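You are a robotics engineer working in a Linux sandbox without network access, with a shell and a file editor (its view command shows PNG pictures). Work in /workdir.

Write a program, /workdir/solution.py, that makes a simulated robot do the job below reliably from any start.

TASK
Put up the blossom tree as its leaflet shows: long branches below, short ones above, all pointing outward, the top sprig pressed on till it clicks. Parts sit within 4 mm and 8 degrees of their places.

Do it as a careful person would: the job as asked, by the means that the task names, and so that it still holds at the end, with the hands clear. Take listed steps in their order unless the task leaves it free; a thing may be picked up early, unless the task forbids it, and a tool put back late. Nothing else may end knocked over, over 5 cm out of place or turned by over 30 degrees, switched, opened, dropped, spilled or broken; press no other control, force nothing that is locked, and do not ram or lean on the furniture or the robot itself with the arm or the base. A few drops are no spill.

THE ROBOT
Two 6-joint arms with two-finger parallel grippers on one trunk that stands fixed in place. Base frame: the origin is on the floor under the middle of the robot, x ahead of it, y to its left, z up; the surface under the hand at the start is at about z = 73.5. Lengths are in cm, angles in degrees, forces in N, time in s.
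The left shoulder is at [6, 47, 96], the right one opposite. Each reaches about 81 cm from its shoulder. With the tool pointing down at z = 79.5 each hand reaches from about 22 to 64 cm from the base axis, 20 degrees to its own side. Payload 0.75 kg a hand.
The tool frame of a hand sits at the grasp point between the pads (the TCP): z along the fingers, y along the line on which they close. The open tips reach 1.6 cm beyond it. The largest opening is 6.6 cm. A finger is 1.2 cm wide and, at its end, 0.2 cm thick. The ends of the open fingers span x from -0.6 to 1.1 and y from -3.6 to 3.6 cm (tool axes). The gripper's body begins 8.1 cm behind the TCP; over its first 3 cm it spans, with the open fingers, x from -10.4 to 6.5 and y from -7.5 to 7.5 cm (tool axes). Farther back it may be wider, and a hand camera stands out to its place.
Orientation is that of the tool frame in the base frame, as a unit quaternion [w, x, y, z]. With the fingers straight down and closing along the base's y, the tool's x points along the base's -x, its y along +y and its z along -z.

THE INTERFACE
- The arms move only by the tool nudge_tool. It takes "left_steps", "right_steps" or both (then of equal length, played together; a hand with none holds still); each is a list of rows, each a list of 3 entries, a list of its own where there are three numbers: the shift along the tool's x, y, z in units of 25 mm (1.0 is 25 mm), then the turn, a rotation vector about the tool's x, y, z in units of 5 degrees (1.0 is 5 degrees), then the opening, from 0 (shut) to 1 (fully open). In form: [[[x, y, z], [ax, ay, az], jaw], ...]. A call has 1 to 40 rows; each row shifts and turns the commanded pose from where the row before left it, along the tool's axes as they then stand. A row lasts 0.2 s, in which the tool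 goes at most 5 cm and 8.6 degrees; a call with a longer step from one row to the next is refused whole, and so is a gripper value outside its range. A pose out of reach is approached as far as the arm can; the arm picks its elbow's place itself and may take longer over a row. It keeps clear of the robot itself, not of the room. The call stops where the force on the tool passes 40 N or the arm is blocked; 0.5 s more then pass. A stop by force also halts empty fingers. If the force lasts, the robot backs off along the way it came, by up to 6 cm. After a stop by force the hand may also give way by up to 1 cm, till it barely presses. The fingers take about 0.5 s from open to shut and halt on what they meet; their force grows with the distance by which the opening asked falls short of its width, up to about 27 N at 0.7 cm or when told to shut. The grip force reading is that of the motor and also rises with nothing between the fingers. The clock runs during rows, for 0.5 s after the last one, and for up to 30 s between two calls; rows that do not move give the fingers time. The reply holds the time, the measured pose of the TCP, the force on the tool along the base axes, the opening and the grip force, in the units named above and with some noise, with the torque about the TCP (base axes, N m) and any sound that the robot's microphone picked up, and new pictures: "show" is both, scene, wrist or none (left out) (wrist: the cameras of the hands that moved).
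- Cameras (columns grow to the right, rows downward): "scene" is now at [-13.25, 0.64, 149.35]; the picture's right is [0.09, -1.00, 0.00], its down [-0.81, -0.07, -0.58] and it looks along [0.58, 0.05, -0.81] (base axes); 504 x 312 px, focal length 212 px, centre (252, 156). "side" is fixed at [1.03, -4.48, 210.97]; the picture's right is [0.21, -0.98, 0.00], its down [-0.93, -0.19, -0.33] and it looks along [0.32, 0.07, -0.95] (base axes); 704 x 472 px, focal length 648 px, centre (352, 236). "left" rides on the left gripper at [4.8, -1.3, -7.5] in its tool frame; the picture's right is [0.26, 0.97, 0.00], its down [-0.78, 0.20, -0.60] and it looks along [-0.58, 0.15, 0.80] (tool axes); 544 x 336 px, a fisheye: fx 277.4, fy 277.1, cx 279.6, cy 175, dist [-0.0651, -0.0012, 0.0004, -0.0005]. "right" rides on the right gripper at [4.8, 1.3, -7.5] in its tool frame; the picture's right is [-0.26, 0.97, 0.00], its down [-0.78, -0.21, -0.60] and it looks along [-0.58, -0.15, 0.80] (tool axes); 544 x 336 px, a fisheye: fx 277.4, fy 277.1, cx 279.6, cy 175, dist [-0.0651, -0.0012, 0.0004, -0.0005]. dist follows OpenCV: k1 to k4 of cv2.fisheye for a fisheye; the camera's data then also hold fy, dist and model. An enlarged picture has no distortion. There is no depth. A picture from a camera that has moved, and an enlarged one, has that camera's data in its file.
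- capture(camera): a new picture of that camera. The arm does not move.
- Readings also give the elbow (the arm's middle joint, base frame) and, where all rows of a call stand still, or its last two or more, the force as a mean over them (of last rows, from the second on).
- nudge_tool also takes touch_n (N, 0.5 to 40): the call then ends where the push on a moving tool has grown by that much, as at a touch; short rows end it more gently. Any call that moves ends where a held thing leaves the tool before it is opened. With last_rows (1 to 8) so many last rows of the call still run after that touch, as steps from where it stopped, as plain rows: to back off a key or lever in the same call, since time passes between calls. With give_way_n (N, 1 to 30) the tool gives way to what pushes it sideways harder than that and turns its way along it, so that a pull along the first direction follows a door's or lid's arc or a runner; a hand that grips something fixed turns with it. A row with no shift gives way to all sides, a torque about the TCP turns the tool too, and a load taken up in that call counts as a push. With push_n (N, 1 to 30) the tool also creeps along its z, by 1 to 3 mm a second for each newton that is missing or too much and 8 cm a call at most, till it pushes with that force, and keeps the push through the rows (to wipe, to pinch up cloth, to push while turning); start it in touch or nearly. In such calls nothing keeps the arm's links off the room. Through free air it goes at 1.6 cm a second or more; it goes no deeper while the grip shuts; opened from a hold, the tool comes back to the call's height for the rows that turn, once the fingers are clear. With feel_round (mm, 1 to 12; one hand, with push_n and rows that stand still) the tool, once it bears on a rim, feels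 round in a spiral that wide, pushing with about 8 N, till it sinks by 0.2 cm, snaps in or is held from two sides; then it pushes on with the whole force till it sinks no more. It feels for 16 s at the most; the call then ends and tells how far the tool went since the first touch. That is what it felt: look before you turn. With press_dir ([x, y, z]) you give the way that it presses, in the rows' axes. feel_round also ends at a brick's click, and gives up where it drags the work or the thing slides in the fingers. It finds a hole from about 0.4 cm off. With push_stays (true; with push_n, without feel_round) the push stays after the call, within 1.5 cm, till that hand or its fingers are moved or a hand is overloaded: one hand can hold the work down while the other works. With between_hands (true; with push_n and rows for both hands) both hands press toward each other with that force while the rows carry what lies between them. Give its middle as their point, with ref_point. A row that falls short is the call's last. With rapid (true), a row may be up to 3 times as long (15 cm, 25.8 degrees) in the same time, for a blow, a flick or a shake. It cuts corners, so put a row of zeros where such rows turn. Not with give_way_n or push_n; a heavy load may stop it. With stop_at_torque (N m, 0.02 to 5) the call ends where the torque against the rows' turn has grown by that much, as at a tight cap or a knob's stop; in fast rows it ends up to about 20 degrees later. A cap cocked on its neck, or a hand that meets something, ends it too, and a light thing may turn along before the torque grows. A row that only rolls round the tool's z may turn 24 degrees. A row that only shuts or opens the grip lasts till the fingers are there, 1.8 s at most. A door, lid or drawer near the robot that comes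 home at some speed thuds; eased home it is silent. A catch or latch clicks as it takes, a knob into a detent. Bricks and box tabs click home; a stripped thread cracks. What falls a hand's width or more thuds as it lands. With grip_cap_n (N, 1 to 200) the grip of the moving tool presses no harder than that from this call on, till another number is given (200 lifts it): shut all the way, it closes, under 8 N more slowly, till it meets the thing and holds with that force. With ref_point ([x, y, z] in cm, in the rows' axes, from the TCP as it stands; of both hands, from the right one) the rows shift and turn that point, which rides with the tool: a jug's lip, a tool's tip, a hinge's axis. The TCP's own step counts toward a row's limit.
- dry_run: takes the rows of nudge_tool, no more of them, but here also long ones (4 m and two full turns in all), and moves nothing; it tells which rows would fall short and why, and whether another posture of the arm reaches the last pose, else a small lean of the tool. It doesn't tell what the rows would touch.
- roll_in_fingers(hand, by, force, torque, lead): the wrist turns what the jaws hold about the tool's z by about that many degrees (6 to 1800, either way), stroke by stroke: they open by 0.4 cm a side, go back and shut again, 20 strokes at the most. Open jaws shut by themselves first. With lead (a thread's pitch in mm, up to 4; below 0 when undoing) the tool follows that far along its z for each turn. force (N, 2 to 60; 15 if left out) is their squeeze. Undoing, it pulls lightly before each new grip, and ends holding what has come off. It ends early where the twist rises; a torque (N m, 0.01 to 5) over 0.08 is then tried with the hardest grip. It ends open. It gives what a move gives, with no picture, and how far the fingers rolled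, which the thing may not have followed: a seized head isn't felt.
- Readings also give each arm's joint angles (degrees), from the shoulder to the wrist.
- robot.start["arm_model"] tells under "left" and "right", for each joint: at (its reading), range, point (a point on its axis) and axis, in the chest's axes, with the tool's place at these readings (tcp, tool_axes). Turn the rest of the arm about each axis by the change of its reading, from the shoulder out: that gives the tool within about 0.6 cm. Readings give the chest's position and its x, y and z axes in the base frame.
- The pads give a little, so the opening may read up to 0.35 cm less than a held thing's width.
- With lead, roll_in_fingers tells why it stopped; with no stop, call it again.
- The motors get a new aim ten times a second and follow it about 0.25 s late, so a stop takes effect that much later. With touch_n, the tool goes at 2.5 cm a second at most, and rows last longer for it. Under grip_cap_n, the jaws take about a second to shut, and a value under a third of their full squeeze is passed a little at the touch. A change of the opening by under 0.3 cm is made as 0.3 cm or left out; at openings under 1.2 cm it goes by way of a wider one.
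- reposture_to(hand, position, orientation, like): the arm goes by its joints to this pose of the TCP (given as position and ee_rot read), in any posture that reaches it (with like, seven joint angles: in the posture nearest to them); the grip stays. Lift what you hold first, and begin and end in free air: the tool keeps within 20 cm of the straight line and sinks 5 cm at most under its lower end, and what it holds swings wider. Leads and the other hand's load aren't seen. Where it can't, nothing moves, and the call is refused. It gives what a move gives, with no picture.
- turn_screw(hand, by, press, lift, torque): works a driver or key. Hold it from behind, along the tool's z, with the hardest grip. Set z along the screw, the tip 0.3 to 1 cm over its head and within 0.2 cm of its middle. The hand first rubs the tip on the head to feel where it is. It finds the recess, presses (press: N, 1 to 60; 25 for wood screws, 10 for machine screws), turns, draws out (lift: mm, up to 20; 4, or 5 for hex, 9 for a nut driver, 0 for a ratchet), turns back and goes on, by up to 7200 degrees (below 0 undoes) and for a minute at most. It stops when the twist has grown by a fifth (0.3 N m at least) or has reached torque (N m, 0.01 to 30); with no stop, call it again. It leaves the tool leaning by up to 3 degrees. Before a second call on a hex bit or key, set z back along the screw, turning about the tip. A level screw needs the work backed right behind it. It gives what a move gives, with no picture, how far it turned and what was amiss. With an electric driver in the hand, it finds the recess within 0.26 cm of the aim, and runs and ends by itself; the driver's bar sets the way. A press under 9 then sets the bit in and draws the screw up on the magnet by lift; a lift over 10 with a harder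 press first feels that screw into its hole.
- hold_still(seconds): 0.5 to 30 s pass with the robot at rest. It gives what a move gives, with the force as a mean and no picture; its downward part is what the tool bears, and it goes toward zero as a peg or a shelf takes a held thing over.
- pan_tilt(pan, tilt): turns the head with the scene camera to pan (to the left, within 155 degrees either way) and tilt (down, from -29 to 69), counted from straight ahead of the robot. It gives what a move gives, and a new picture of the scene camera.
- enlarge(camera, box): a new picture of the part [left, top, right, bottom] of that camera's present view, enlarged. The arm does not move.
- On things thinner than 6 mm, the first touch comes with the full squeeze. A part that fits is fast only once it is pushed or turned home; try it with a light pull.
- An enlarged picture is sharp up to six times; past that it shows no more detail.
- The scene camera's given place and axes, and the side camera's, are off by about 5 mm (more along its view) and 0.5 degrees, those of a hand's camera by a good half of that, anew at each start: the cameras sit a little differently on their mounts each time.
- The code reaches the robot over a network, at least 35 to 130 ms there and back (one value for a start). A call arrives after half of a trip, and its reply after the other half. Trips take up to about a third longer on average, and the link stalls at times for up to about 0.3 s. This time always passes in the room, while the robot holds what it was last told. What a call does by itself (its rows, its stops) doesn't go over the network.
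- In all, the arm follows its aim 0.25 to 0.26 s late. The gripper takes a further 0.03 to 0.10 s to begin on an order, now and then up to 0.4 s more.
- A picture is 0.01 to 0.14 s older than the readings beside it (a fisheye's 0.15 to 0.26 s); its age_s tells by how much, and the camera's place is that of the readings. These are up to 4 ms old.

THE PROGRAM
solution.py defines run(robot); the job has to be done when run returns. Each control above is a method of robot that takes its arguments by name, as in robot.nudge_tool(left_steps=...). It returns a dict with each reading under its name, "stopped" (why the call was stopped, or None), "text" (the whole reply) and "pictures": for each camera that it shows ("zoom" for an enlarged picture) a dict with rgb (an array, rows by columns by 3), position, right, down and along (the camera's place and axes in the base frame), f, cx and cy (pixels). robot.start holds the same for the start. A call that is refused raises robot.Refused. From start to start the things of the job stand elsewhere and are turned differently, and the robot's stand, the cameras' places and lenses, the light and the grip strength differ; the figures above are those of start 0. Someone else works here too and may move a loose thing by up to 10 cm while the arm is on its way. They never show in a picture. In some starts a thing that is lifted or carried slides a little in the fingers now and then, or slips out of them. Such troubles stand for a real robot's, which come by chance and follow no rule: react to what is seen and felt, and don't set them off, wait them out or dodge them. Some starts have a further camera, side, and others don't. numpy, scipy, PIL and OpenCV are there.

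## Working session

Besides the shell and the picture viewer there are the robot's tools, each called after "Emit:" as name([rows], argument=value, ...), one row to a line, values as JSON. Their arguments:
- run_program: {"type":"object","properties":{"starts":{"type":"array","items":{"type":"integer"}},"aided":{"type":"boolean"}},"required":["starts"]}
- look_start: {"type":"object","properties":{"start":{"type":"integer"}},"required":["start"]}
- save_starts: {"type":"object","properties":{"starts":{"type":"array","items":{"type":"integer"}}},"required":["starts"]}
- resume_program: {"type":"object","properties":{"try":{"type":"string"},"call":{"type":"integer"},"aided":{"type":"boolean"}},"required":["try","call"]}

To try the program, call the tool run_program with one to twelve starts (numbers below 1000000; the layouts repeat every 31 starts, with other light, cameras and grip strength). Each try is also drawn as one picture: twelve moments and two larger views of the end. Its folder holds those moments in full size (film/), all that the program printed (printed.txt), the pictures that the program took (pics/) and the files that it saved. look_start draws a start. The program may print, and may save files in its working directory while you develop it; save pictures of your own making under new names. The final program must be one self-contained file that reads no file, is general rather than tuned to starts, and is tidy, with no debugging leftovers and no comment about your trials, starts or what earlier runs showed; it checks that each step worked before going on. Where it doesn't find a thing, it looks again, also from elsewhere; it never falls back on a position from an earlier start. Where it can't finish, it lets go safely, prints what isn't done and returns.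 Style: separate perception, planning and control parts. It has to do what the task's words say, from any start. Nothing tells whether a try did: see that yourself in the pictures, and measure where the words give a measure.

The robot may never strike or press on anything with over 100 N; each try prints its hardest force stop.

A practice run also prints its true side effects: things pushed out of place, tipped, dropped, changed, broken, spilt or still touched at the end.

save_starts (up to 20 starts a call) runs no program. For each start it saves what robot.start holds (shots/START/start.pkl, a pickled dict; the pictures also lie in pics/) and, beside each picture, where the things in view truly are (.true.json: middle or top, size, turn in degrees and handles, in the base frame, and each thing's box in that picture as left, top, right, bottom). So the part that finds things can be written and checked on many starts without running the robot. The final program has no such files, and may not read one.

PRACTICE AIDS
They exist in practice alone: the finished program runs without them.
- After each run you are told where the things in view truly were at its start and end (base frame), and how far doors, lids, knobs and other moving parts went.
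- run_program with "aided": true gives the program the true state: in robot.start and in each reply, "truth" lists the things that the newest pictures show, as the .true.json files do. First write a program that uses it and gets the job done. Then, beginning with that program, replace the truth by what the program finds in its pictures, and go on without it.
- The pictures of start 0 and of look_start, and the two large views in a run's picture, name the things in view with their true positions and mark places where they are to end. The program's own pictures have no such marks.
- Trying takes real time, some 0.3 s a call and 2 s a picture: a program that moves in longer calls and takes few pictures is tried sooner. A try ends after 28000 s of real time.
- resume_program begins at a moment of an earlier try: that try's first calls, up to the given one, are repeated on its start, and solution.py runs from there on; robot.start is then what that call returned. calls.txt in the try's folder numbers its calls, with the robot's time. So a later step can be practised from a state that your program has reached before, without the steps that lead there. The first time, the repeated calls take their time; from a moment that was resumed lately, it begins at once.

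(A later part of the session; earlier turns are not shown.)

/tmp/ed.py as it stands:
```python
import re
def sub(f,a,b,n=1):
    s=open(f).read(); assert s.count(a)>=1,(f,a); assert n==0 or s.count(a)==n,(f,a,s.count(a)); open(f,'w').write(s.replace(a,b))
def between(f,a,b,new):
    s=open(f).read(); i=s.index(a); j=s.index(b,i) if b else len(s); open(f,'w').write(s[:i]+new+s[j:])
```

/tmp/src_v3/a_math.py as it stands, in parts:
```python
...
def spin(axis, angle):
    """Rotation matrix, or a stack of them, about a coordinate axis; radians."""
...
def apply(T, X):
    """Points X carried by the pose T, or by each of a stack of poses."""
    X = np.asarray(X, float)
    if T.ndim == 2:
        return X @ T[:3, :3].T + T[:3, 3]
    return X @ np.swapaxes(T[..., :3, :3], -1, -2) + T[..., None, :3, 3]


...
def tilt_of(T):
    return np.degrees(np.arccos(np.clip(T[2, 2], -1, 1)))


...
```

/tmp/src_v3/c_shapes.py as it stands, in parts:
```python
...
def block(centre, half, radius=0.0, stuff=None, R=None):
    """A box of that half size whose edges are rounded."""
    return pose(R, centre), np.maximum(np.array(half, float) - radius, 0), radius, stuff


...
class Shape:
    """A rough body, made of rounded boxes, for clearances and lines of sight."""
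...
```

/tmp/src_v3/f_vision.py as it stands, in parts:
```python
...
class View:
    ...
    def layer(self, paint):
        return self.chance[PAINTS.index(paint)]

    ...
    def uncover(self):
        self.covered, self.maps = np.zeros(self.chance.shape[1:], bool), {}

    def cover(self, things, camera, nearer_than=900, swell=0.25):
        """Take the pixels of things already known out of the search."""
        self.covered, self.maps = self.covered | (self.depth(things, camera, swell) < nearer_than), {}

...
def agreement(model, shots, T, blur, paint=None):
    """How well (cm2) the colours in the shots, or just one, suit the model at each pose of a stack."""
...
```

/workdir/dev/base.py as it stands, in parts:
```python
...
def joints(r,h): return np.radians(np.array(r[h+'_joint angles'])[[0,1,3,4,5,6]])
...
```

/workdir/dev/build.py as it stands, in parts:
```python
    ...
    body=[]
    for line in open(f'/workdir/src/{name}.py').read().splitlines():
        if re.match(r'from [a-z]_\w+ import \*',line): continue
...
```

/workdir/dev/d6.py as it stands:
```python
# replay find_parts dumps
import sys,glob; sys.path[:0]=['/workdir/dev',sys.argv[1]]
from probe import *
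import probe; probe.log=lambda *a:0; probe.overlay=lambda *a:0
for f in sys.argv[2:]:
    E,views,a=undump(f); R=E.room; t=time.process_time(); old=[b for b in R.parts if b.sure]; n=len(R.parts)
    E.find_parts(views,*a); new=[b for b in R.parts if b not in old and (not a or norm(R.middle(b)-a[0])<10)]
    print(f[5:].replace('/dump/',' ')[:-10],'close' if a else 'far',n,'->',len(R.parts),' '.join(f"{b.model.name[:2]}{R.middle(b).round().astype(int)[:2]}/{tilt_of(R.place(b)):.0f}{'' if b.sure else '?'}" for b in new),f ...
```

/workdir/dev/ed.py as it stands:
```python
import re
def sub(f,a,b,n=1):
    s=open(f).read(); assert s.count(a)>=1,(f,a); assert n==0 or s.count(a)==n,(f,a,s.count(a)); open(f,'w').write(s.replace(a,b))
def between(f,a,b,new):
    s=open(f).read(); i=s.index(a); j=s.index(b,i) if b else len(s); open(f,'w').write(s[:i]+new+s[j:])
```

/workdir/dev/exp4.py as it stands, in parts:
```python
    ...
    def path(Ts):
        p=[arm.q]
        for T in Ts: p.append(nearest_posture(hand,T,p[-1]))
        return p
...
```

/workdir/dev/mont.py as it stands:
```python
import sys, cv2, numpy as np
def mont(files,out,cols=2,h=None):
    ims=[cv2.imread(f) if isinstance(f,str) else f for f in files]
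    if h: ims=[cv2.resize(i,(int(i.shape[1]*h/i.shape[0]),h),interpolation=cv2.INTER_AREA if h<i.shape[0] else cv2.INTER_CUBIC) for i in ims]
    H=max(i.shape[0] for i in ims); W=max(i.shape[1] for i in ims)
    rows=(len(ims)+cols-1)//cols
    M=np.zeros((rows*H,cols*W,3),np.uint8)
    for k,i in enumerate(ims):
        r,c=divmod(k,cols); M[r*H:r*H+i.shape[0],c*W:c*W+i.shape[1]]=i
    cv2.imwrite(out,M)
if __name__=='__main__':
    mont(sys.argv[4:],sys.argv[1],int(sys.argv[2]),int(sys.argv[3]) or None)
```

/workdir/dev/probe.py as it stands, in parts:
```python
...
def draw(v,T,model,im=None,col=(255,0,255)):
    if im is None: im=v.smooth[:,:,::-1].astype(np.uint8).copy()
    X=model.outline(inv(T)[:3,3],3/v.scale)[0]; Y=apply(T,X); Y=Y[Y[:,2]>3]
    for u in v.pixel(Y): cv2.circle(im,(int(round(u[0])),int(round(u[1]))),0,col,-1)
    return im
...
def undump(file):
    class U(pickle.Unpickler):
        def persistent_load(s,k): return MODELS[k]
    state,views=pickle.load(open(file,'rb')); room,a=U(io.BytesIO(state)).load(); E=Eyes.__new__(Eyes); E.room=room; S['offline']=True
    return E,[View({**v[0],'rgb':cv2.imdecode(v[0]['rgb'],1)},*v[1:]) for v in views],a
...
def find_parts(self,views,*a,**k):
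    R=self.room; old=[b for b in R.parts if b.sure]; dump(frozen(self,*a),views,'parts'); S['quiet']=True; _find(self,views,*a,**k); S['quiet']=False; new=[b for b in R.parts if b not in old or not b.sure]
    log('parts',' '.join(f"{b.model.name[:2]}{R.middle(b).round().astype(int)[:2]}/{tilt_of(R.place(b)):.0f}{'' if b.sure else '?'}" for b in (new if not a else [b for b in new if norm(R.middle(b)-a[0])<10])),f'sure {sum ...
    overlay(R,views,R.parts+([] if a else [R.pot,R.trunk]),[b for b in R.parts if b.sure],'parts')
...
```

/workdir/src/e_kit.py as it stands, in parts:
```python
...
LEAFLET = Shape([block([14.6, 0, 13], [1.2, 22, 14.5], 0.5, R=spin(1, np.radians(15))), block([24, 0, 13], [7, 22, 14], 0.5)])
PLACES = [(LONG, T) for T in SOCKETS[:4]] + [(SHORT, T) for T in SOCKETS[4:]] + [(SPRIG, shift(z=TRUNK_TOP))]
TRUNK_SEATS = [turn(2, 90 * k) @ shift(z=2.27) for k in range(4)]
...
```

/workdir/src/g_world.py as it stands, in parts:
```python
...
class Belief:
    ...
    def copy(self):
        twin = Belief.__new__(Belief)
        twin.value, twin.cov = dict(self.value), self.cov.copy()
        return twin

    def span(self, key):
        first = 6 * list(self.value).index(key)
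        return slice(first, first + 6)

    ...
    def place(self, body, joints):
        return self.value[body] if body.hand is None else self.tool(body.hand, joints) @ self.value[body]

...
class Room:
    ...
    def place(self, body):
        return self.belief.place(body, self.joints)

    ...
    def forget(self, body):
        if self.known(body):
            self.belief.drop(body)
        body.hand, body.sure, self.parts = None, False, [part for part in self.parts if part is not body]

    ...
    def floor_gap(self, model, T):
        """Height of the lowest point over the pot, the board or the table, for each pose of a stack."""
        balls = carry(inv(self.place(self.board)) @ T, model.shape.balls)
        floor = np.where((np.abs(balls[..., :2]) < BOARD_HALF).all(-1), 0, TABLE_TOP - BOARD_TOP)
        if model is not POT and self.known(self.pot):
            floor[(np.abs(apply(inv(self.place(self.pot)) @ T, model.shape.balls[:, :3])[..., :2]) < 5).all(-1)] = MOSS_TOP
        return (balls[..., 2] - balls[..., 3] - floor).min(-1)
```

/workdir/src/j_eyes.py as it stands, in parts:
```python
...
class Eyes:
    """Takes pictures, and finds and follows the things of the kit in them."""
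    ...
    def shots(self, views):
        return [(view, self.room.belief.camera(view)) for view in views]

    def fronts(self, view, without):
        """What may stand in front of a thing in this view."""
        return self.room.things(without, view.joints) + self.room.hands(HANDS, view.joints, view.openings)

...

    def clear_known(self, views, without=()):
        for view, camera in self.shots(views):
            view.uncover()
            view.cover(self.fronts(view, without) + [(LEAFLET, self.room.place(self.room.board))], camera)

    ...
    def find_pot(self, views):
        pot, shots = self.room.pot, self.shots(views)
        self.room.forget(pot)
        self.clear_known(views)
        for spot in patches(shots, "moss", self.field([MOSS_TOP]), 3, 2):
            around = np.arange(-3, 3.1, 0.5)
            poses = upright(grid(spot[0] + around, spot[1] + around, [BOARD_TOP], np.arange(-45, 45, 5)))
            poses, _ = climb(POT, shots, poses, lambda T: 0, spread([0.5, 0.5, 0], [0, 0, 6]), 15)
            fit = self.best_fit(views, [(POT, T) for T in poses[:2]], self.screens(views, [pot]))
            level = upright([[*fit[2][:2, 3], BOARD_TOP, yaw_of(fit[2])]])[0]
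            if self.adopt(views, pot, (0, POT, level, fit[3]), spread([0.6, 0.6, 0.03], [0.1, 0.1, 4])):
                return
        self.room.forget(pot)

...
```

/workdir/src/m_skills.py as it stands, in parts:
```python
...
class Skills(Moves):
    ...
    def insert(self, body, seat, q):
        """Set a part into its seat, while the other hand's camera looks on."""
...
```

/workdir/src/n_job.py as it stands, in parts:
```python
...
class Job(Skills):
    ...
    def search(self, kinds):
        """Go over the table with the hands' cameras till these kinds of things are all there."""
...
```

View /tmp/m1.jpg

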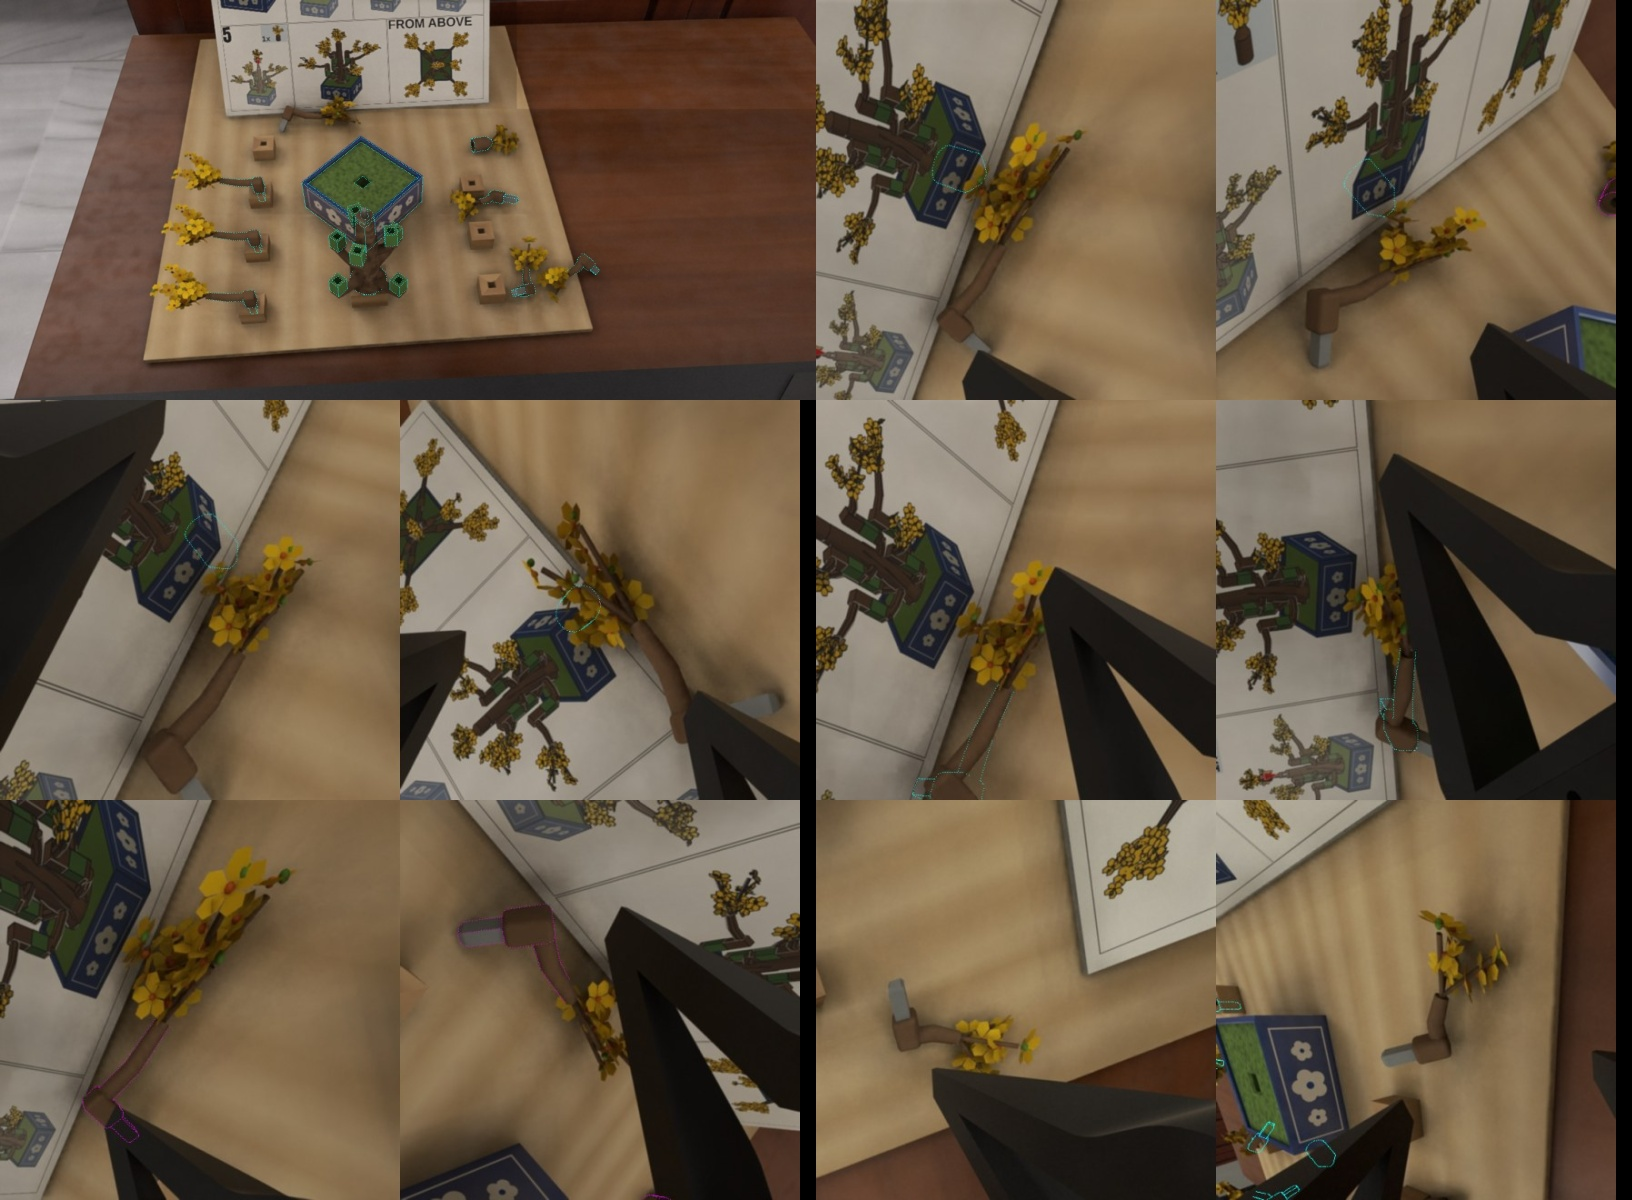

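```bash
cd /workdir && cat > /tmp/e.py <<'E'
import sys; sys.path.insert(0,'/workdir/dev')
from ed import *
G,K,W,J,M,N,H,L,E=['/workdir/src/'+n+'.py' for n in 'i_grasps k_control g_world j_eyes m_skills n_job h_motion l_plan e_kit'.split()]
sub(E,'PLACES = [(LONG','''PRINTED_BLOSSOMS = Shape([block([15.6, 0, 15.5], [0.7, 20.5, 12], 0.5, R=spin(1, np.radians(15)))])
PLACES = [(LONG''')
sub(J,'''    def clear_known(self, views, without=()):
        for view, camera in self.shots(views):
            view.uncover()
            view.cover(self.fronts(view, without) + [(LEAFLET, self.room.place(self.room.board))], camera)''','''    def clear_known(self, views, without=(), decoy=PRINTED_BLOSSOMS):
        """Take what is known, and the leaflet's pictures of the kit, out of the search."""
        for view, camera in self.shots(views):
            view.uncover()
            view.cover(self.fronts(view, without) + [(decoy, self.room.place(self.room.board))], camera)''')
sub(J,'''        self.room.forget(pot)
        self.clear_known(views)''','''        self.room.forget(pot)
        self.clear_known(views, decoy=LEAFLET)''')
sub(J,'''            self.clear_known(views)
            poses = room.place(room.pot)''','''            self.clear_known(views, decoy=LEAFLET)
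            poses = room.place(room.pot)''')
E
dev/py /tmp/e.py
cat > /tmp/t.py <<'E'
import sys; sys.path[:0]=['/workdir/dev','/workdir/src']
from probe import *
ims=[]
for f in ['025_start8/dump/0014','025_start8/dump/0074','025_start5/dump/0041','025_start5/dump/0011']:
    E,views,a=undump(f'/workdir/runs/{f}_parts.pkl'); E.room.parts=[]; E.clear_known(views)
    for v in views:
        im=v.smooth[:,:,::-1].astype(np.uint8).copy(); cov=cv2.resize(v.covered.astype(np.uint8),im.shape[1::-1]); im[cov>0]=im[cov>0]//2+[100,0,0]
        ims.append(f'/tmp/c{len(ims)}.png'); cv2.imwrite(ims[-1],im)
E
dev/py /tmp/t.py; dev/py dev/mont.py /tmp/m1.jpg 3 400 /tmp/c[0-5].png
F="$(ls runs/025_start8/dump/00{14,70,74,78,84,88}_parts.pkl runs/025_start5/dump/00{11,41}_parts.pkl runs/025_start[23]/dump/001?_parts.pkl runs/021_*/dump/001?_parts.pkl)"
dev/py dev/d6.py /workdir/src $F
```

```text
021_start1 0014 far 0 -> 8 sh[ 54 -19]/52? lo[36 19]/3? lo[46 19]/15? sp[ 43 -11]/89? sh[ 64 -21]/125? sh[ 38 -26]/38? lo[55 19]/6? sh[67 22]/67? 4s
021_start13 0011 far 0 -> 8 lo[42 26]/41? lo[53  7]/55? lo[33 20]/29? lo[63 25]/82? sh[ 36 -24]/127? sp[38  5]/92? sh[ 43 -21]/3? sh[ 52 -20]/24? 4s
021_start19 0011 far 0 -> 8 lo[35 18]/61? lo[43 19]/57? sh[ 50 -30]/126? sp[ 47 -19]/89? sh[ 57 -34]/96? lo[54 12]/3? lo[63 12]/3? sh[ 35 -29]/83? 5s
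021_start4 0011 far 0 -> 8 lo[37  8]/58? lo[51 11]/8? sh[ 41 -21]/42? lo[59 11]/4? lo[68 11]/4? sh[ 75 -34]/124? sp[ 51 -17]/90? sh[ 41 -40]/117? 4s
025_start2 0011 far 0 -> 8 lo[42 25]/27? lo[32 26]/57? sh[ 38 -18]/127? lo[53 21]/2? lo[63 26]/33? sh[ 61 -27]/119? sp[ 43 -21]/69? sh[ 48 -11]/132? 4s
025_start3 0017 far 0 -> 8 lo[38 19]/138? sh[ 45 -20]/127? sh[62 -8]/127? sp[31 -7]/92? sh[ 43 -28]/131? lo[52 23]/15? lo[41 23]/3? lo[56 21]/135? 5s
025_start5 0011 far 0 -> 8 lo[54 16]/29? lo[45  8]/55? sh[ 42 -28]/90? lo[62 10]/3? sh[ 61 -31]/126? lo[36 10]/20? sh[ 40 -40]/130? sp[ 45 -12]/81? 4s
025_start5 0041 close 8 -> 8 sh[ 61 -31]/127? 5s
025_start8 0014 far 0 -> 8 lo[65  8]/51? sh[ 36 -19]/126? lo[32 21]/2? sh[ 46 -15]/112? sp[ 59 -19]/91? lo[51 21]/14? lo[41 21]/3? sh[ 35 -25]/38? 4s
025_start8 0070 far 7 -> 8 lo[65  8]/32? 1s
025_start8 0074 close 8 -> 8 lo[64  8]/53 6s
025_start8 0078 close 8 -> 8 sp[67  5]/82? 5s
025_start8 0084 close 8 -> 8 lo[64  8]/54 3s
025_start8 0088 close 8 -> 8 lo[64  8]/54 4s
```

View /tmp/m1.jpg

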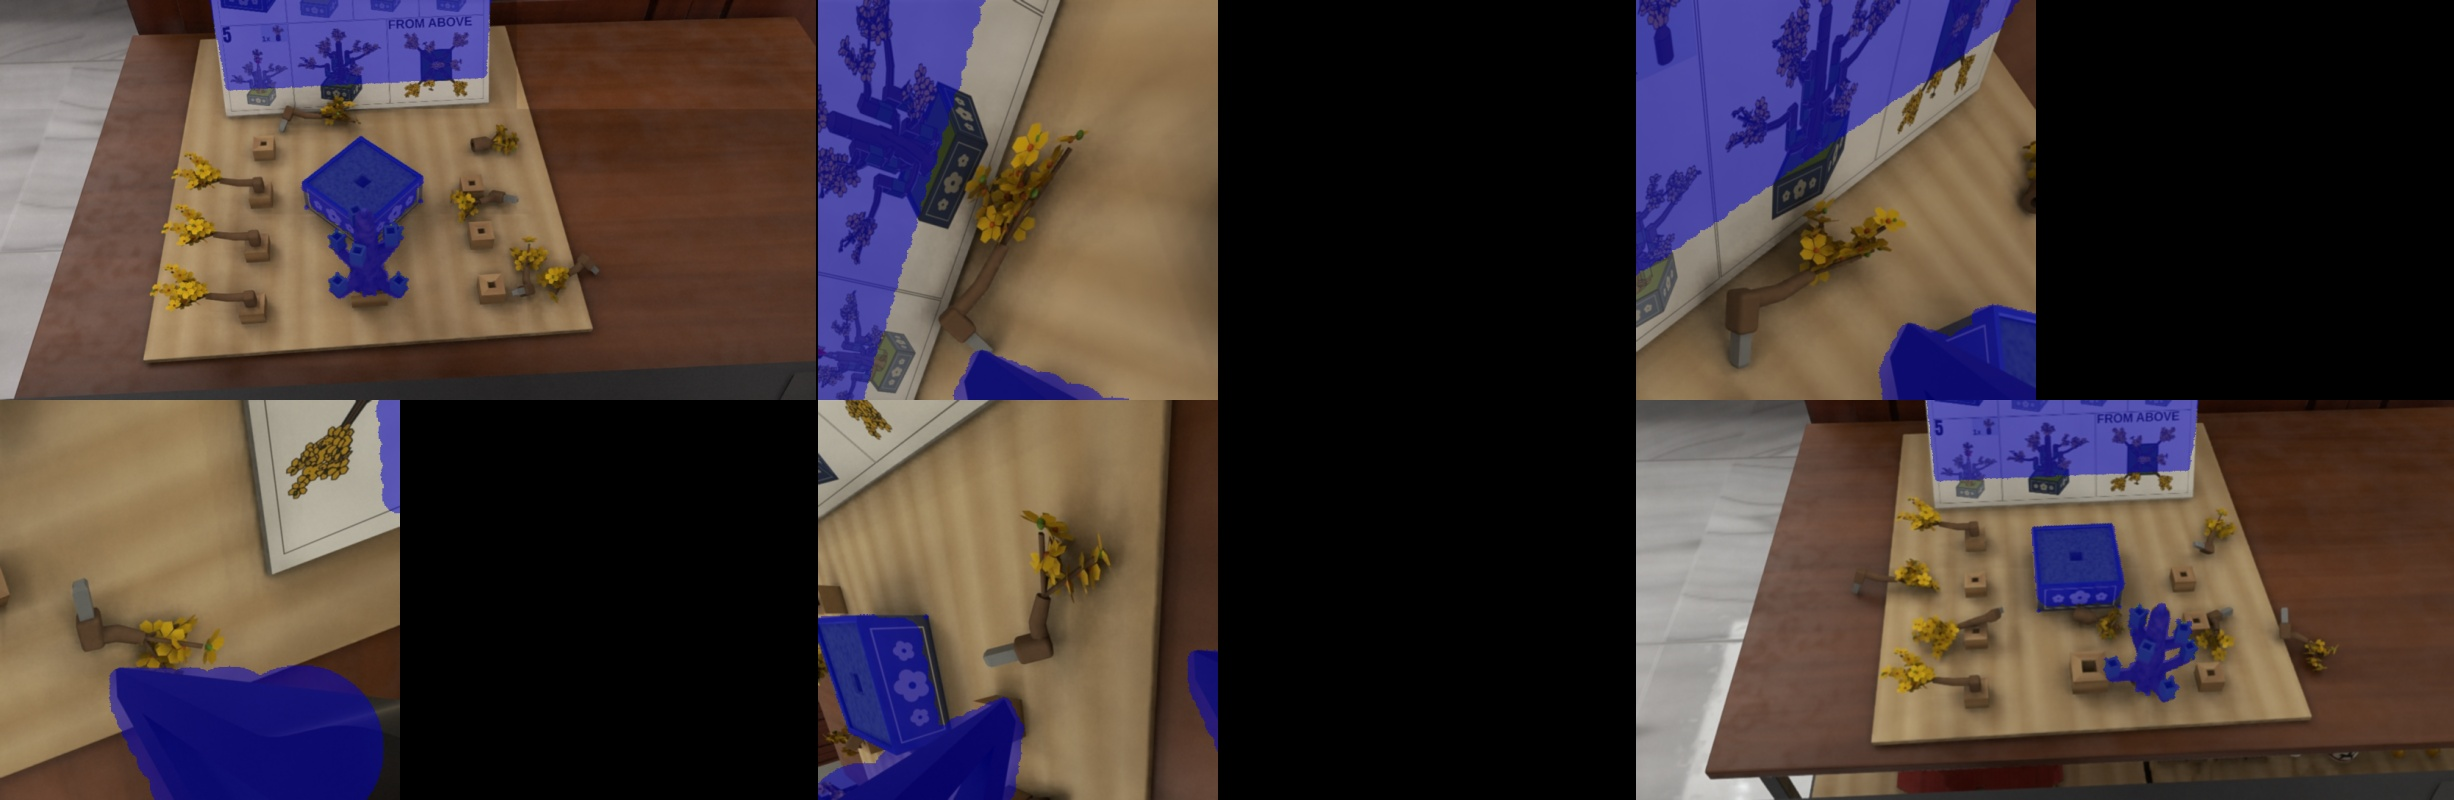

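```bash
cd /workdir && cat > /tmp/t.py <<'E'
import sys; sys.path[:0]=['/workdir/dev','/workdir/src']
from probe import *
import probe; probe.log=print; probe.overlay=lambda *a:0
E,views,a=undump(sys.argv[1]); R=E.room
_b=Eyes.best_fit; ims=[]
def bf(self,views,guesses,screens,prior=None):
    o=_b(self,views,guesses,screens,prior); sh=self.shots(views)
    print(len(guesses),o[1].name,round(o[0],1),apply(o[2],o[1].shape.middle),round(tilt_of(o[2])),o[3],[round(agreement(o[1],sh,o[2][None],.15,p)[0],1) for p in (None,'bloom','bark','peg')],'gap',R.floor_gap(o[1],o[2][None]))
    ims.append(np.hstack([cv2.resize(draw(v,inv(c)@o[2],o[1]),(400,400)) for v,c in sh]))
    return o
Eyes.best_fit=bf
E.find_parts(views,*a)
ims.append(np.hstack([cv2.resize((np.dstack([v.layer('peg'),v.layer('bloom'),v.layer('bark')])*255).clip(0,255).astype(np.uint8),(400,400)) for v in views]))
for h in HANDS: print(h,np.degrees(R.belief.value['joints',h]),np.degrees(np.sqrt(np.diag(R.belief.cov)[R.belief.span(('joints',h))])))
print([v.camera for v in views],[np.degrees(v.joints[v.camera]).round() for v in views])
cv2.imwrite('/tmp/m1.jpg',np.vstack(ims[:3]+ims[-1:]))
E
cp /tmp/t.py dev/d7.py; dev/py dev/d7.py runs/025_start5/dump/0041_parts.pkl; sed -n 1,30p runs/025_start5/log.txt | cut -c1-150
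```

```text
2 short 10.7 [ 61.65 -30.14  76.35] 127 [18.83 20.91] [np.float64(4.4), np.float64(-0.2), np.float64(2.7), np.float64(2.0)] gap [0.02]
9 short 10.6 [ 61.65 -30.15  76.37] 127 [18.63 20.7 ] [np.float64(4.4), np.float64(-0.2), np.float64(2.7), np.float64(2.0)] gap [0.06]
9 short 10.7 [ 61.66 -30.13  76.34] 126 [18.9  20.98] [np.float64(4.4), np.float64(-0.2), np.float64(2.7), np.float64(2.0)] gap [0.]
9 long -0.9 [ 71.55 -23.2   79.77] 34 [0.   3.88] [np.float64(-0.3), np.float64(-0.3), np.float64(-0.0), np.float64(0.0)] gap [0.31]
4 short 10.7 [ 61.65 -30.14  76.35] 127 [18.83 20.91] [np.float64(4.4), np.float64(-0.2), np.float64(2.7), np.float64(2.0)] gap [0.02]
4 short 10.7 [ 61.65 -30.14  76.35] 126 [18.9  20.56] [np.float64(4.3), np.float64(-0.2), np.float64(2.7), np.float64(2.0)] gap [0.02]
9 short 10.6 [ 61.65 -30.16  76.37] 127 [18.63 20.7 ] [np.float64(4.4), np.float64(-0.2), np.float64(2.7), np.float64(2.0)] gap [0.06]
9 short 10.6 [ 61.66 -30.13  76.34] 127 [18.83 20.97] [np.float64(4.4), np.float64(-0.2), np.float64(2.7), np.float64(2.0)] gap [0.01]
9 short -0.9 [ 71.71 -24.68  79.19] 3 [0.33 4.41] [np.float64(-0.3), np.float64(-0.0), np.float64(-0.0), np.float64(-0.1)] gap [0.33]
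4 short 10.7 [ 61.65 -30.14  76.35] 127 [18.9  20.98] [np.float64(4.4), np.float64(-0.2), np.float64(2.7), np.float64(2.0)] gap [0.02]
4 short 10.7 [ 61.65 -30.15  76.36] 126 [18.9  20.56] [np.float64(4.4), np.float64(-0.2), np.float64(2.7), np.float64(2.0)] gap [0.04]
parts sh[ 61 -31]/127? sure 1 of 8
left [-1.04 -0.24  0.48  2.8  -1.23 -0.48] [0.09 0.15 0.21 0.15 0.13 0.42]
right [-0.83 -0.05 -0.08  2.06 -0.84  0.42] [0.14 0.15 0.21 0.12 0.16 0.42]
['right', 'right'] [array([ 12.,  24., 101.,  26.,  43.,  85.]), array([ -1.,  36.,  93.,  48.,  47., 134.])]
[0 0s] anchor left [0. 0. 0. 0. 0. 0.]
[2 4s] anchor right [0. 0. 0. 0. 0. 0.]
[4 8s] survey
[11 9s]  obs s:po 102/122 -> pot 0.16cm 0.2d 
[11 9s]  obs s:tr 113/138 -> trunk 0.12cm 0.0d 
[11 9s]  parts lo[45  8]/55? lo[54 16]/30? sh[ 41 -28]/89? sh[ 40 -40]/116? lo[35 10]/15? sh[ 61 -31]/127? lo[62 10]/3? sp[ 45 -12]/88? sure 0 of 8
[11 9s] ---- step trunk cpu 8
[13 21s] obs l:tr 119/129 -> trunk 0.07cm 0.0d 
[15 26s] obs l:tr 134/152 -> trunk 0.15cm 0.1d 
[17 31s] obs l:tr 110/123 -> trunk 0.09cm 0.1d 
[19 34s] obs l:po 77/90 -> pot 0.05cm 0.1d 
[21 39s] obs l:tr 122/135 -> trunk 0.07cm 0.2d 
[21 39s] park left
[24 48s] obs r:tr 124/134 -> trunk 0.18cm 0.2d 
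[26 52s] obs r:tr 106/126 -> trunk 0.19cm 0.2d 
[28 55s] obs r:tr 130/145 -> trunk 0.22cm 0.2d 
[30 59s] obs r:po 84/90 -> pot 0.22cm 0.1d 
[32 67s] obs r:tr 123/132 -> trunk 0.06cm 0.1d 
[32 67s] park right
[33 72s] inspect short
[37 78s]  parts sh[ 41 -39]/133 sure 1 of 8
[37 78s] inspect short
[41 85s]  parts  sure 1 of 7
[41 85s] inspect short
[45 97s]  parts sh[ 43 -27]/90 sure 2 of 7
[45 97s] inspect trunk
[49 108s]  obs r:tr 126/142 r:tr 120/135 -> trunk 0.08cm 0.1d 
[49 108s] inspect sprig
[53 117s]  parts sp[ 46 -12]/92 sure 3 of 7
[53 117s] inspect long
```

View /tmp/m1.jpg

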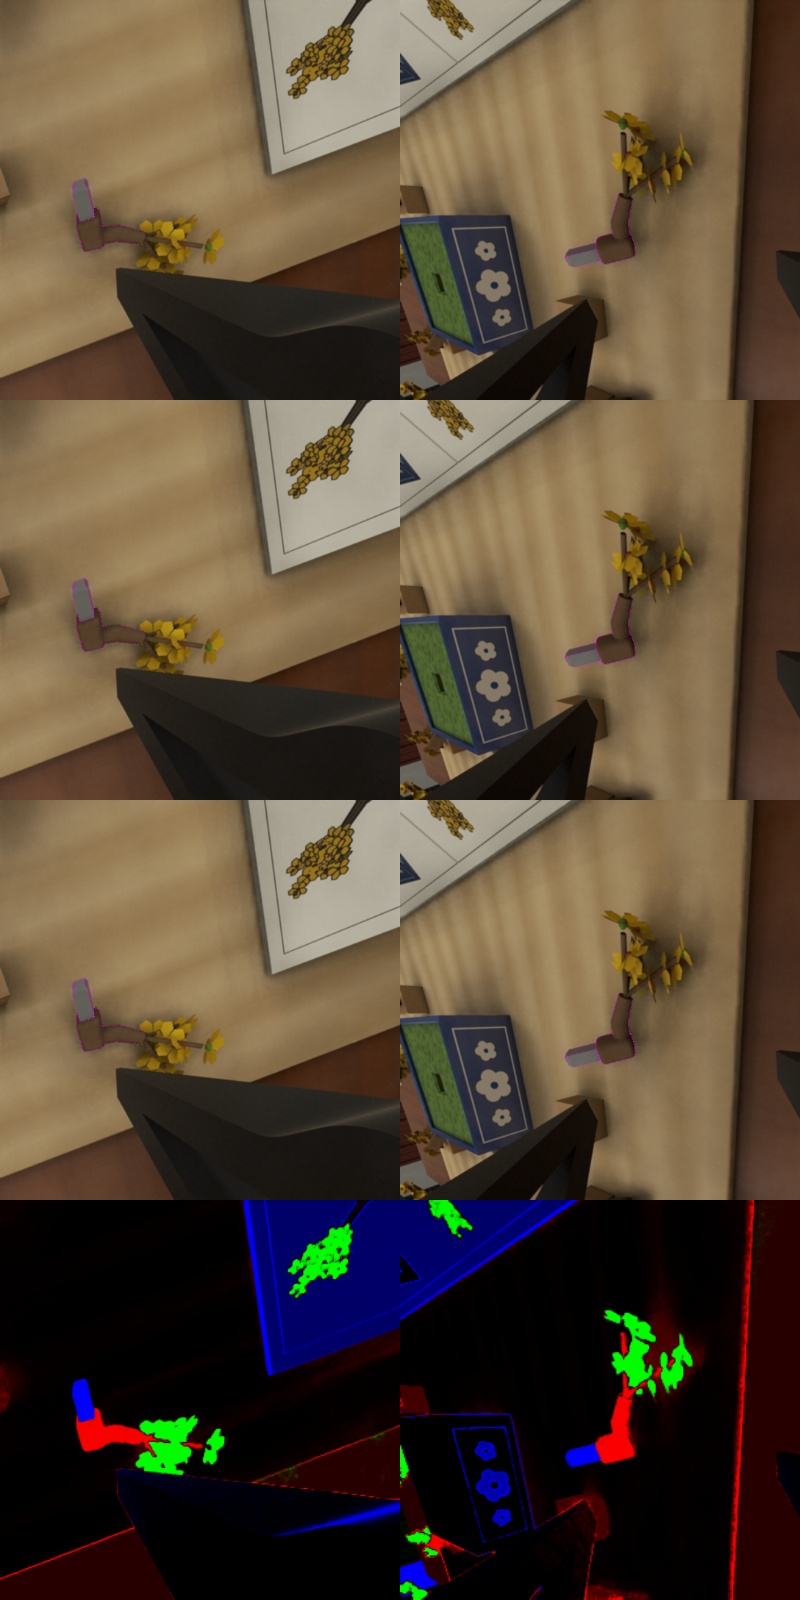

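```bash
cd /workdir && wc -l src/*.py && ls dev runs | head -100
```

```text
   118 src/a_math.py
    68 src/b_arm.py
   120 src/c_shapes.py
   138 src/d_models.py
    86 src/e_kit.py
   253 src/f_vision.py
   279 src/g_world.py
   132 src/h_motion.py
   106 src/i_grasps.py
   315 src/j_eyes.py
   165 src/k_control.py
   305 src/l_plan.py
   354 src/m_skills.py
   217 src/n_job.py
  2656 total
dev:
P.json
__pycache__
armdata0.pkl
balls.py
base.py
branch_fit.pkl
build.py
c1.py
c2.py
c3.py
c4.py
c5.py
cal1.py
cal2.py
cal3.py
cal4.py
carve.py
carve2.py
carved.pkl
colfit.py
collect1.py
colours.py
d1.py
d2.py
d3.py
d4.py
d5.py
d6.py
d7.py
data.py
e_kit_param.py
ed.py
exp1.py
exp2.py
exp3.py
exp4.py
feas.py
fit0.pkl
labels.pkl
labels2.pkl
lagstat.py
layouts.py
mont.py
obs_big.pkl
p1.py
p2.py
p3.py
p4.py
pfit.py
pfit2.py
pix.pkl
probe.py
py
rest.py
room10.pkl
room12.pkl
room13.pkl
room16.pkl
room17.pkl
room19.pkl
room4.pkl
s1.py
s2.py
s3.py
s4.py
s5.py
s6.py
s7.py
s8.py
shape0.py
trunk_fit.pkl
use.sh
v0.pkl
v0c.pkl
v1.pkl
vis.py

runs:
002_start0
003_start0
004_start0
005_start1
006_start2
006_start3
006_start4
007_start2
007_start3
008_start13
009_start1
009_start10
009_start12
009_start16
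009_start17
009_start19
009_start4
009_start7
010_start11
010_start12
011_start11
```

```bash
cd /workdir && cat src/g_world.py
```

```text
from f_vision import *

SHOT_SLACK, HOME = spread(0.03, 0.1), 0.25
TABLE = Shape([block([0, -40, TABLE_TOP - BOARD_TOP - 5], [36, 90, 5]), block([45, 0, 40], [12, 120, 60])])
ROBOT = Shape([block([-12, 0, 70], [30, 70, 13.5]), block([-10, 0, 110], [12, 18, 40], 2)])


def twists(F, point):
    """How a point moves and turns for each small step of the frame F along and about its own axes."""
    R = F[:3, :3]
    return np.block([[R, np.cross(R.T, point - F[:3, 3]).T], [np.zeros((3, 3)), R]])


class Body:
    """One thing of the kit, lying in the room or held in a hand."""

    def __init__(self, model):
        self.model = self.form = model
        self.hand, self.grasp, self.sure, self.failures = None, None, False, 0


class Lodging(NamedTuple):
    """A seat that a thing has entered, and how far the thing still stands out of it."""
    index: int
    seat: np.ndarray
    height: float


class Belief:
    """An extended Kalman filter over the joints' offsets, the cameras' mounts and the things' poses."""

    def __init__(self):
        self.value, self.cov = {}, np.zeros((0, 0))
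        for hand in HANDS:
            self.put(("joints", hand), np.zeros(6), np.radians([1.5, 1.5, 1.5, 2.5, 2.5, 2.5]))
            self.put(hand, np.eye(4), spread(0.3, 0.4))
        self.put("scene", np.eye(4), spread([0.5, 0.5, 1.0], 0.5))

    def copy(self):
        twin = Belief.__new__(Belief)
        twin.value, twin.cov = dict(self.value), self.cov.copy()
        return twin

    def span(self, key):
        first = 6 * list(self.value).index(key)
        return slice(first, first + 6)

    def put(self, key, value, sigma):
        """Set a part of the state anew; a body's doubt is about its middle, in the axes of the room or of its hand."""
        if key not in self.value:
            self.cov = np.pad(self.cov, (0, 6))
        self.value[key] = value
        at = self.span(key)
        self.cov[at], self.cov[:, at] = 0, 0
        self.loosen(key, sigma)

    def loosen(self, key, sigma, pivot=None):
        """Add doubt; a body may turn about a point of its own."""
        at, L = self.span(key), np.eye(6)
        if pivot is not None:
            L = twists(pose(p=apply(self.value[key], pivot)), apply(self.value[key], key.model.shape.middle))
        self.cov[at, at] += (L * np.square(sigma)) @ L.T

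    def drop(self, key):
        at = self.span(key)
        self.cov = np.delete(np.delete(self.cov, at, 0), at, 1)
        del self.value[key]

    def nudge(self, step):
        for key, s in zip(list(self.value), step.reshape(-1, 6)):
            T = self.value[key]
            if isinstance(key, Body):
                self.value[key] = moved(T, s, apply(T, key.model.shape.middle))
            else:
                self.value[key] = T + s if T.ndim == 1 else T @ pose(rot(s[3:]), s[:3])

    def tool(self, hand, joints):
        return forward(hand, joints[hand] + self.value["joints", hand])

    def camera(self, view):
        base = self.tool(view.camera, view.joints) @ camera_mount(view.camera) if view.camera in HANDS else view.given
        return base @ self.value[view.camera] @ self.value.get(view, np.eye(4))

    def place(self, body, joints):
        return self.value[body] if body.hand is None else self.tool(body.hand, joints) @ self.value[body]

    def swing(self, body, joints, point):
        """How a point that rides on the body moves and turns in the room with each part of the state."""
        middle, A = apply(self.place(body, joints), body.model.shape.middle), np.zeros((6, len(self.cov)))
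        A[:, self.span(body)] = twists(pose(self.tool(body.hand, joints)[:3, :3] if body.hand else None, middle), point)
        if body.hand:
            A[:, self.span(("joints", body.hand))] = jacobian(body.hand, joints[body.hand] + self.value["joints", body.hand], point)
        return A

    def sway(self, view, body):
        """The same for the body's middle as the view's camera sees it."""
        middle = apply(self.place(body, view.joints), body.model.shape.middle)
        A = self.swing(body, view.joints, middle)
        for key in (view.camera, view):
            if key in self.value:
                A[:, self.span(key)] = -twists(self.camera(view), middle)
        if view.camera in HANDS:
            A[:, self.span(("joints", view.camera))] -= jacobian(view.camera, view.joints[view.camera] + self.value["joints", view.camera], middle)
        return A

    def doubt(self, A):
        """The size, in cm and in degrees, of the error of a pose that changes with the state as A tells."""
        variance = np.diag(A @ self.cov @ A.T)
        return np.sqrt(variance[:3].sum()), np.degrees(np.sqrt(variance[3:].sum()))

    def hand_to(self, body, hand, joints):
        """From now on the body rides in that hand, or rests in the room."""
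        T, at = self.place(body, joints), self.span(body)
        middle, F = apply(T, body.model.shape.middle), np.eye(len(self.cov))
        F[at] = self.swing(body, joints, middle)
        if hand:
            tool = self.tool(hand, joints)
            F[at, self.span(("joints", hand))] -= jacobian(hand, joints[hand] + self.value["joints", hand], middle)
            F[at], T = np.kron(np.eye(2), tool[:3, :3].T) @ F[at], inv(tool) @ T
        self.value[body], self.cov, body.hand = T, F @ self.cov @ F.T, hand
        self.loosen(body, spread(0.02, 0.1))

    def tie(self, body, host, seat, sigma):
        """Set a body on a seat of its host, so that it shares the host's doubt."""
        self.value[body], F = self.value[host] @ seat, np.eye(len(self.cov))
        F[self.span(body)] = self.swing(host, None, apply(self.value[body], body.model.shape.middle))
        self.cov = F @ self.cov @ F.T
        self.loosen(body, sigma, np.zeros(3))

    def trace(self, pairs, guesses, reaches=(0.2, 0.12, 0.08)):
        """Fit outlines for pairs of (view, body, test of what hides it), starting from guessed poses of the bodies.

        Returns the new belief, and for each pair the lengths of edge matched and open to view."""
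        new = self.copy()
        views = list(dict.fromkeys(pair[0] for pair in pairs))
        for view in views:
            new.put(view, np.eye(4), SHOT_SLACK)
        prior, total = np.linalg.inv(new.cov), np.zeros(len(new.cov))
        for reach in (None, *reaches):
            marks = [reach and view.edges(body.form, inv(new.camera(view)) @ new.place(body, view.joints), reach, hides) for view, body, hides in pairs]
            for _ in range(3):
                H, g, lengths = prior.copy(), prior @ total, []
                for (view, body, _), mark in zip(pairs, marks):
                    camera, T = new.camera(view), new.place(body, view.joints)
                    if reach:
                        h, slope, length = edge_terms(view, camera, T, body.model, mark, reach)
                        lengths.append(length)
                    else:
                        goal, middle = camera @ inv(self.camera(view)) @ guesses[body], body.model.shape.middle
                        h = np.diag(spread(0.02, 0.2) ** -2)
                        slope = h @ np.r_[apply(T, middle) - apply(goal, middle), rotvec(T[:3, :3] @ goal[:3, :3].T)]
                    A = new.sway(view, body)
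                    H, g = H + A.T @ h @ A, g + A.T @ slope
                step = -np.linalg.solve(H, g)
                new.nudge(step)
                total += step
        new.cov = np.linalg.inv(H)
        for view in views:
            new.drop(view)
        return new, np.array(lengths)


class Room:
    """All that is known: the belief, the things, how far the tree is built, and the arms' latest readings."""

    def __init__(self):
        self.belief, self.joints, self.openings = Belief(), {}, {}
        self.board, self.pot, self.trunk = Body(BOARD), Body(POT), Body(TRUNK)
        self.parts, self.mounted, self.planted, self.clicked = [], {}, False, False

    def known(self, body):
        return body in self.belief.value

    def place(self, body):
        return self.belief.place(body, self.joints)

    def middle(self, body):
        return apply(self.place(body), body.model.shape.middle)

    def posture(self, hand):
        return self.joints[hand] + self.belief.value["joints", hand]

    def tool(self, hand):
        return forward(hand, self.posture(hand))

    def load(self, hand):
        return next((body for body in [self.trunk] + self.parts if body.hand == hand), None)

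    def held(self):
        return self.load("left") or self.load("right")

    def loose(self):
        return [part for part in self.parts if part.hand is None and not self.lodging(part)]

    def host(self, model):
        return self.pot if model is TRUNK else self.trunk

    def due(self):
        """The kind of part that the leaflet asks for next; None once the tree stands."""
        return next((model for index, (model, _) in enumerate(PLACES) if index not in self.mounted), None) if self.planted else TRUNK

    def missing(self):
        """The kinds of which fewer have been made out than the tree needs."""
        wanted = [model for index, (model, _) in enumerate(PLACES) if index not in self.mounted]
        lacking = {model for model in wanted if sum(part.sure and part.model is model for part in self.parts) < wanted.count(model)}
        return lacking | {body.model for body in (self.pot, self.trunk) if not self.known(body)}

    def free_seats(self, model):
        """The seats, by number, that are open to this kind of part, in its host's frame."""
        if model is TRUNK:
            return {} if self.planted else dict(enumerate(TRUNK_SEATS))
        return {index: seat for index, (kind, seat) in enumerate(PLACES) if self.planted and kind is model and index not in self.mounted}

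    def lodging(self, body):
        """The free seat in or just over which a thing has been let go, if any."""
        host = self.host(body.model)
        if body.hand is None and self.known(body) and self.known(host):
            T = inv(self.place(host)) @ self.place(body)
            for index, seat in self.free_seats(body.model).items():
                seat = seat @ turn(2, yaw_of(T) * (body.model is SPRIG))
                offset = apply(inv(seat), T[:3, 3])
                if norm(offset[:2]) < 0.7 and -1 < offset[2] < DEPTH[body.model.name] + 2 and apart(T, seat)[1] < 15:
                    return Lodging(index, seat, offset[2])
        return None

    def book(self):
        """Count the things as done that are known to be home in their seats."""
        for body in [self.trunk] + [part for part in self.parts if part.sure]:
            at = self.lodging(body)
            if at and at.height < HOME and body is self.trunk:
                self.planted = True
            elif at and at.height < HOME and (self.clicked or body.model is not SPRIG):
                self.mounted[at.index] = at.seat
                self.forget(body)

    def plugged(self, body):
        """Whether a thing's peg stands in a hole: of a holder, of the pot or of the trunk."""
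        hosts = [(BLOCKS, self.place(self.board))] + self.things([body, "mounted", *self.parts])
        peg = apply(self.place(body), TIPS[body.model.name] + np.outer([0, 1], UP))
        return clearance(hosts, np.c_[peg, [0, 0]]) < -0.1

    def add(self, model, T, sigma):
        self.parts.append(Body(model))
        self.belief.put(self.parts[-1], T, sigma)
        return self.parts[-1]

    def forget(self, body):
        if self.known(body):
            self.belief.drop(body)
        body.hand, body.sure, self.parts = None, False, [part for part in self.parts if part is not body]

    def things(self, without=(), joints=None):
        """Shapes and poses of the kit."""
        bodies = [body for body in [self.pot, self.trunk] + self.parts if self.known(body) and body not in without]
        things = [(body.model.shape, self.belief.place(body, joints or self.joints)) for body in bodies]
        if self.known(self.trunk) and "mounted" not in without:
            things += [(PLACES[index][0].shape, self.place(self.trunk) @ seat) for index, seat in self.mounted.items()]
        return things

    def furniture(self, sunk=0.0):
        board = self.place(self.board)
        return [(BOARD.shape, board @ shift(z=-sunk)), (TABLE, board @ shift(z=-sunk)), (BLOCKS, board), (LEAFLET, board), (ROBOT, np.eye(4))]

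    def hands(self, hands=HANDS, joints=None, openings=None):
        return [(gripper((openings or self.openings)[hand]), self.belief.tool(hand, joints or self.joints)) for hand in hands]

    def limbs(self, hands=HANDS):
        return self.hands(hands) + [(arm_shape(hand, self.posture(hand)), np.eye(4)) for hand in hands]

    def obstacles(self, hand, without=()):
        return self.things([self.load(hand), *without]) + self.furniture() + self.limbs([OTHER[hand]])

    def floor_gap(self, model, T):
        """Height of the lowest point over the pot, the board or the table, for each pose of a stack."""
        balls = carry(inv(self.place(self.board)) @ T, model.shape.balls)
        floor = np.where((np.abs(balls[..., :2]) < BOARD_HALF).all(-1), 0, TABLE_TOP - BOARD_TOP)
        if model is not POT and self.known(self.pot):
            floor[(np.abs(apply(inv(self.place(self.pot)) @ T, model.shape.balls[:, :3])[..., :2]) < 5).all(-1)] = MOSS_TOP
        return (balls[..., 2] - balls[..., 3] - floor).min(-1)
```

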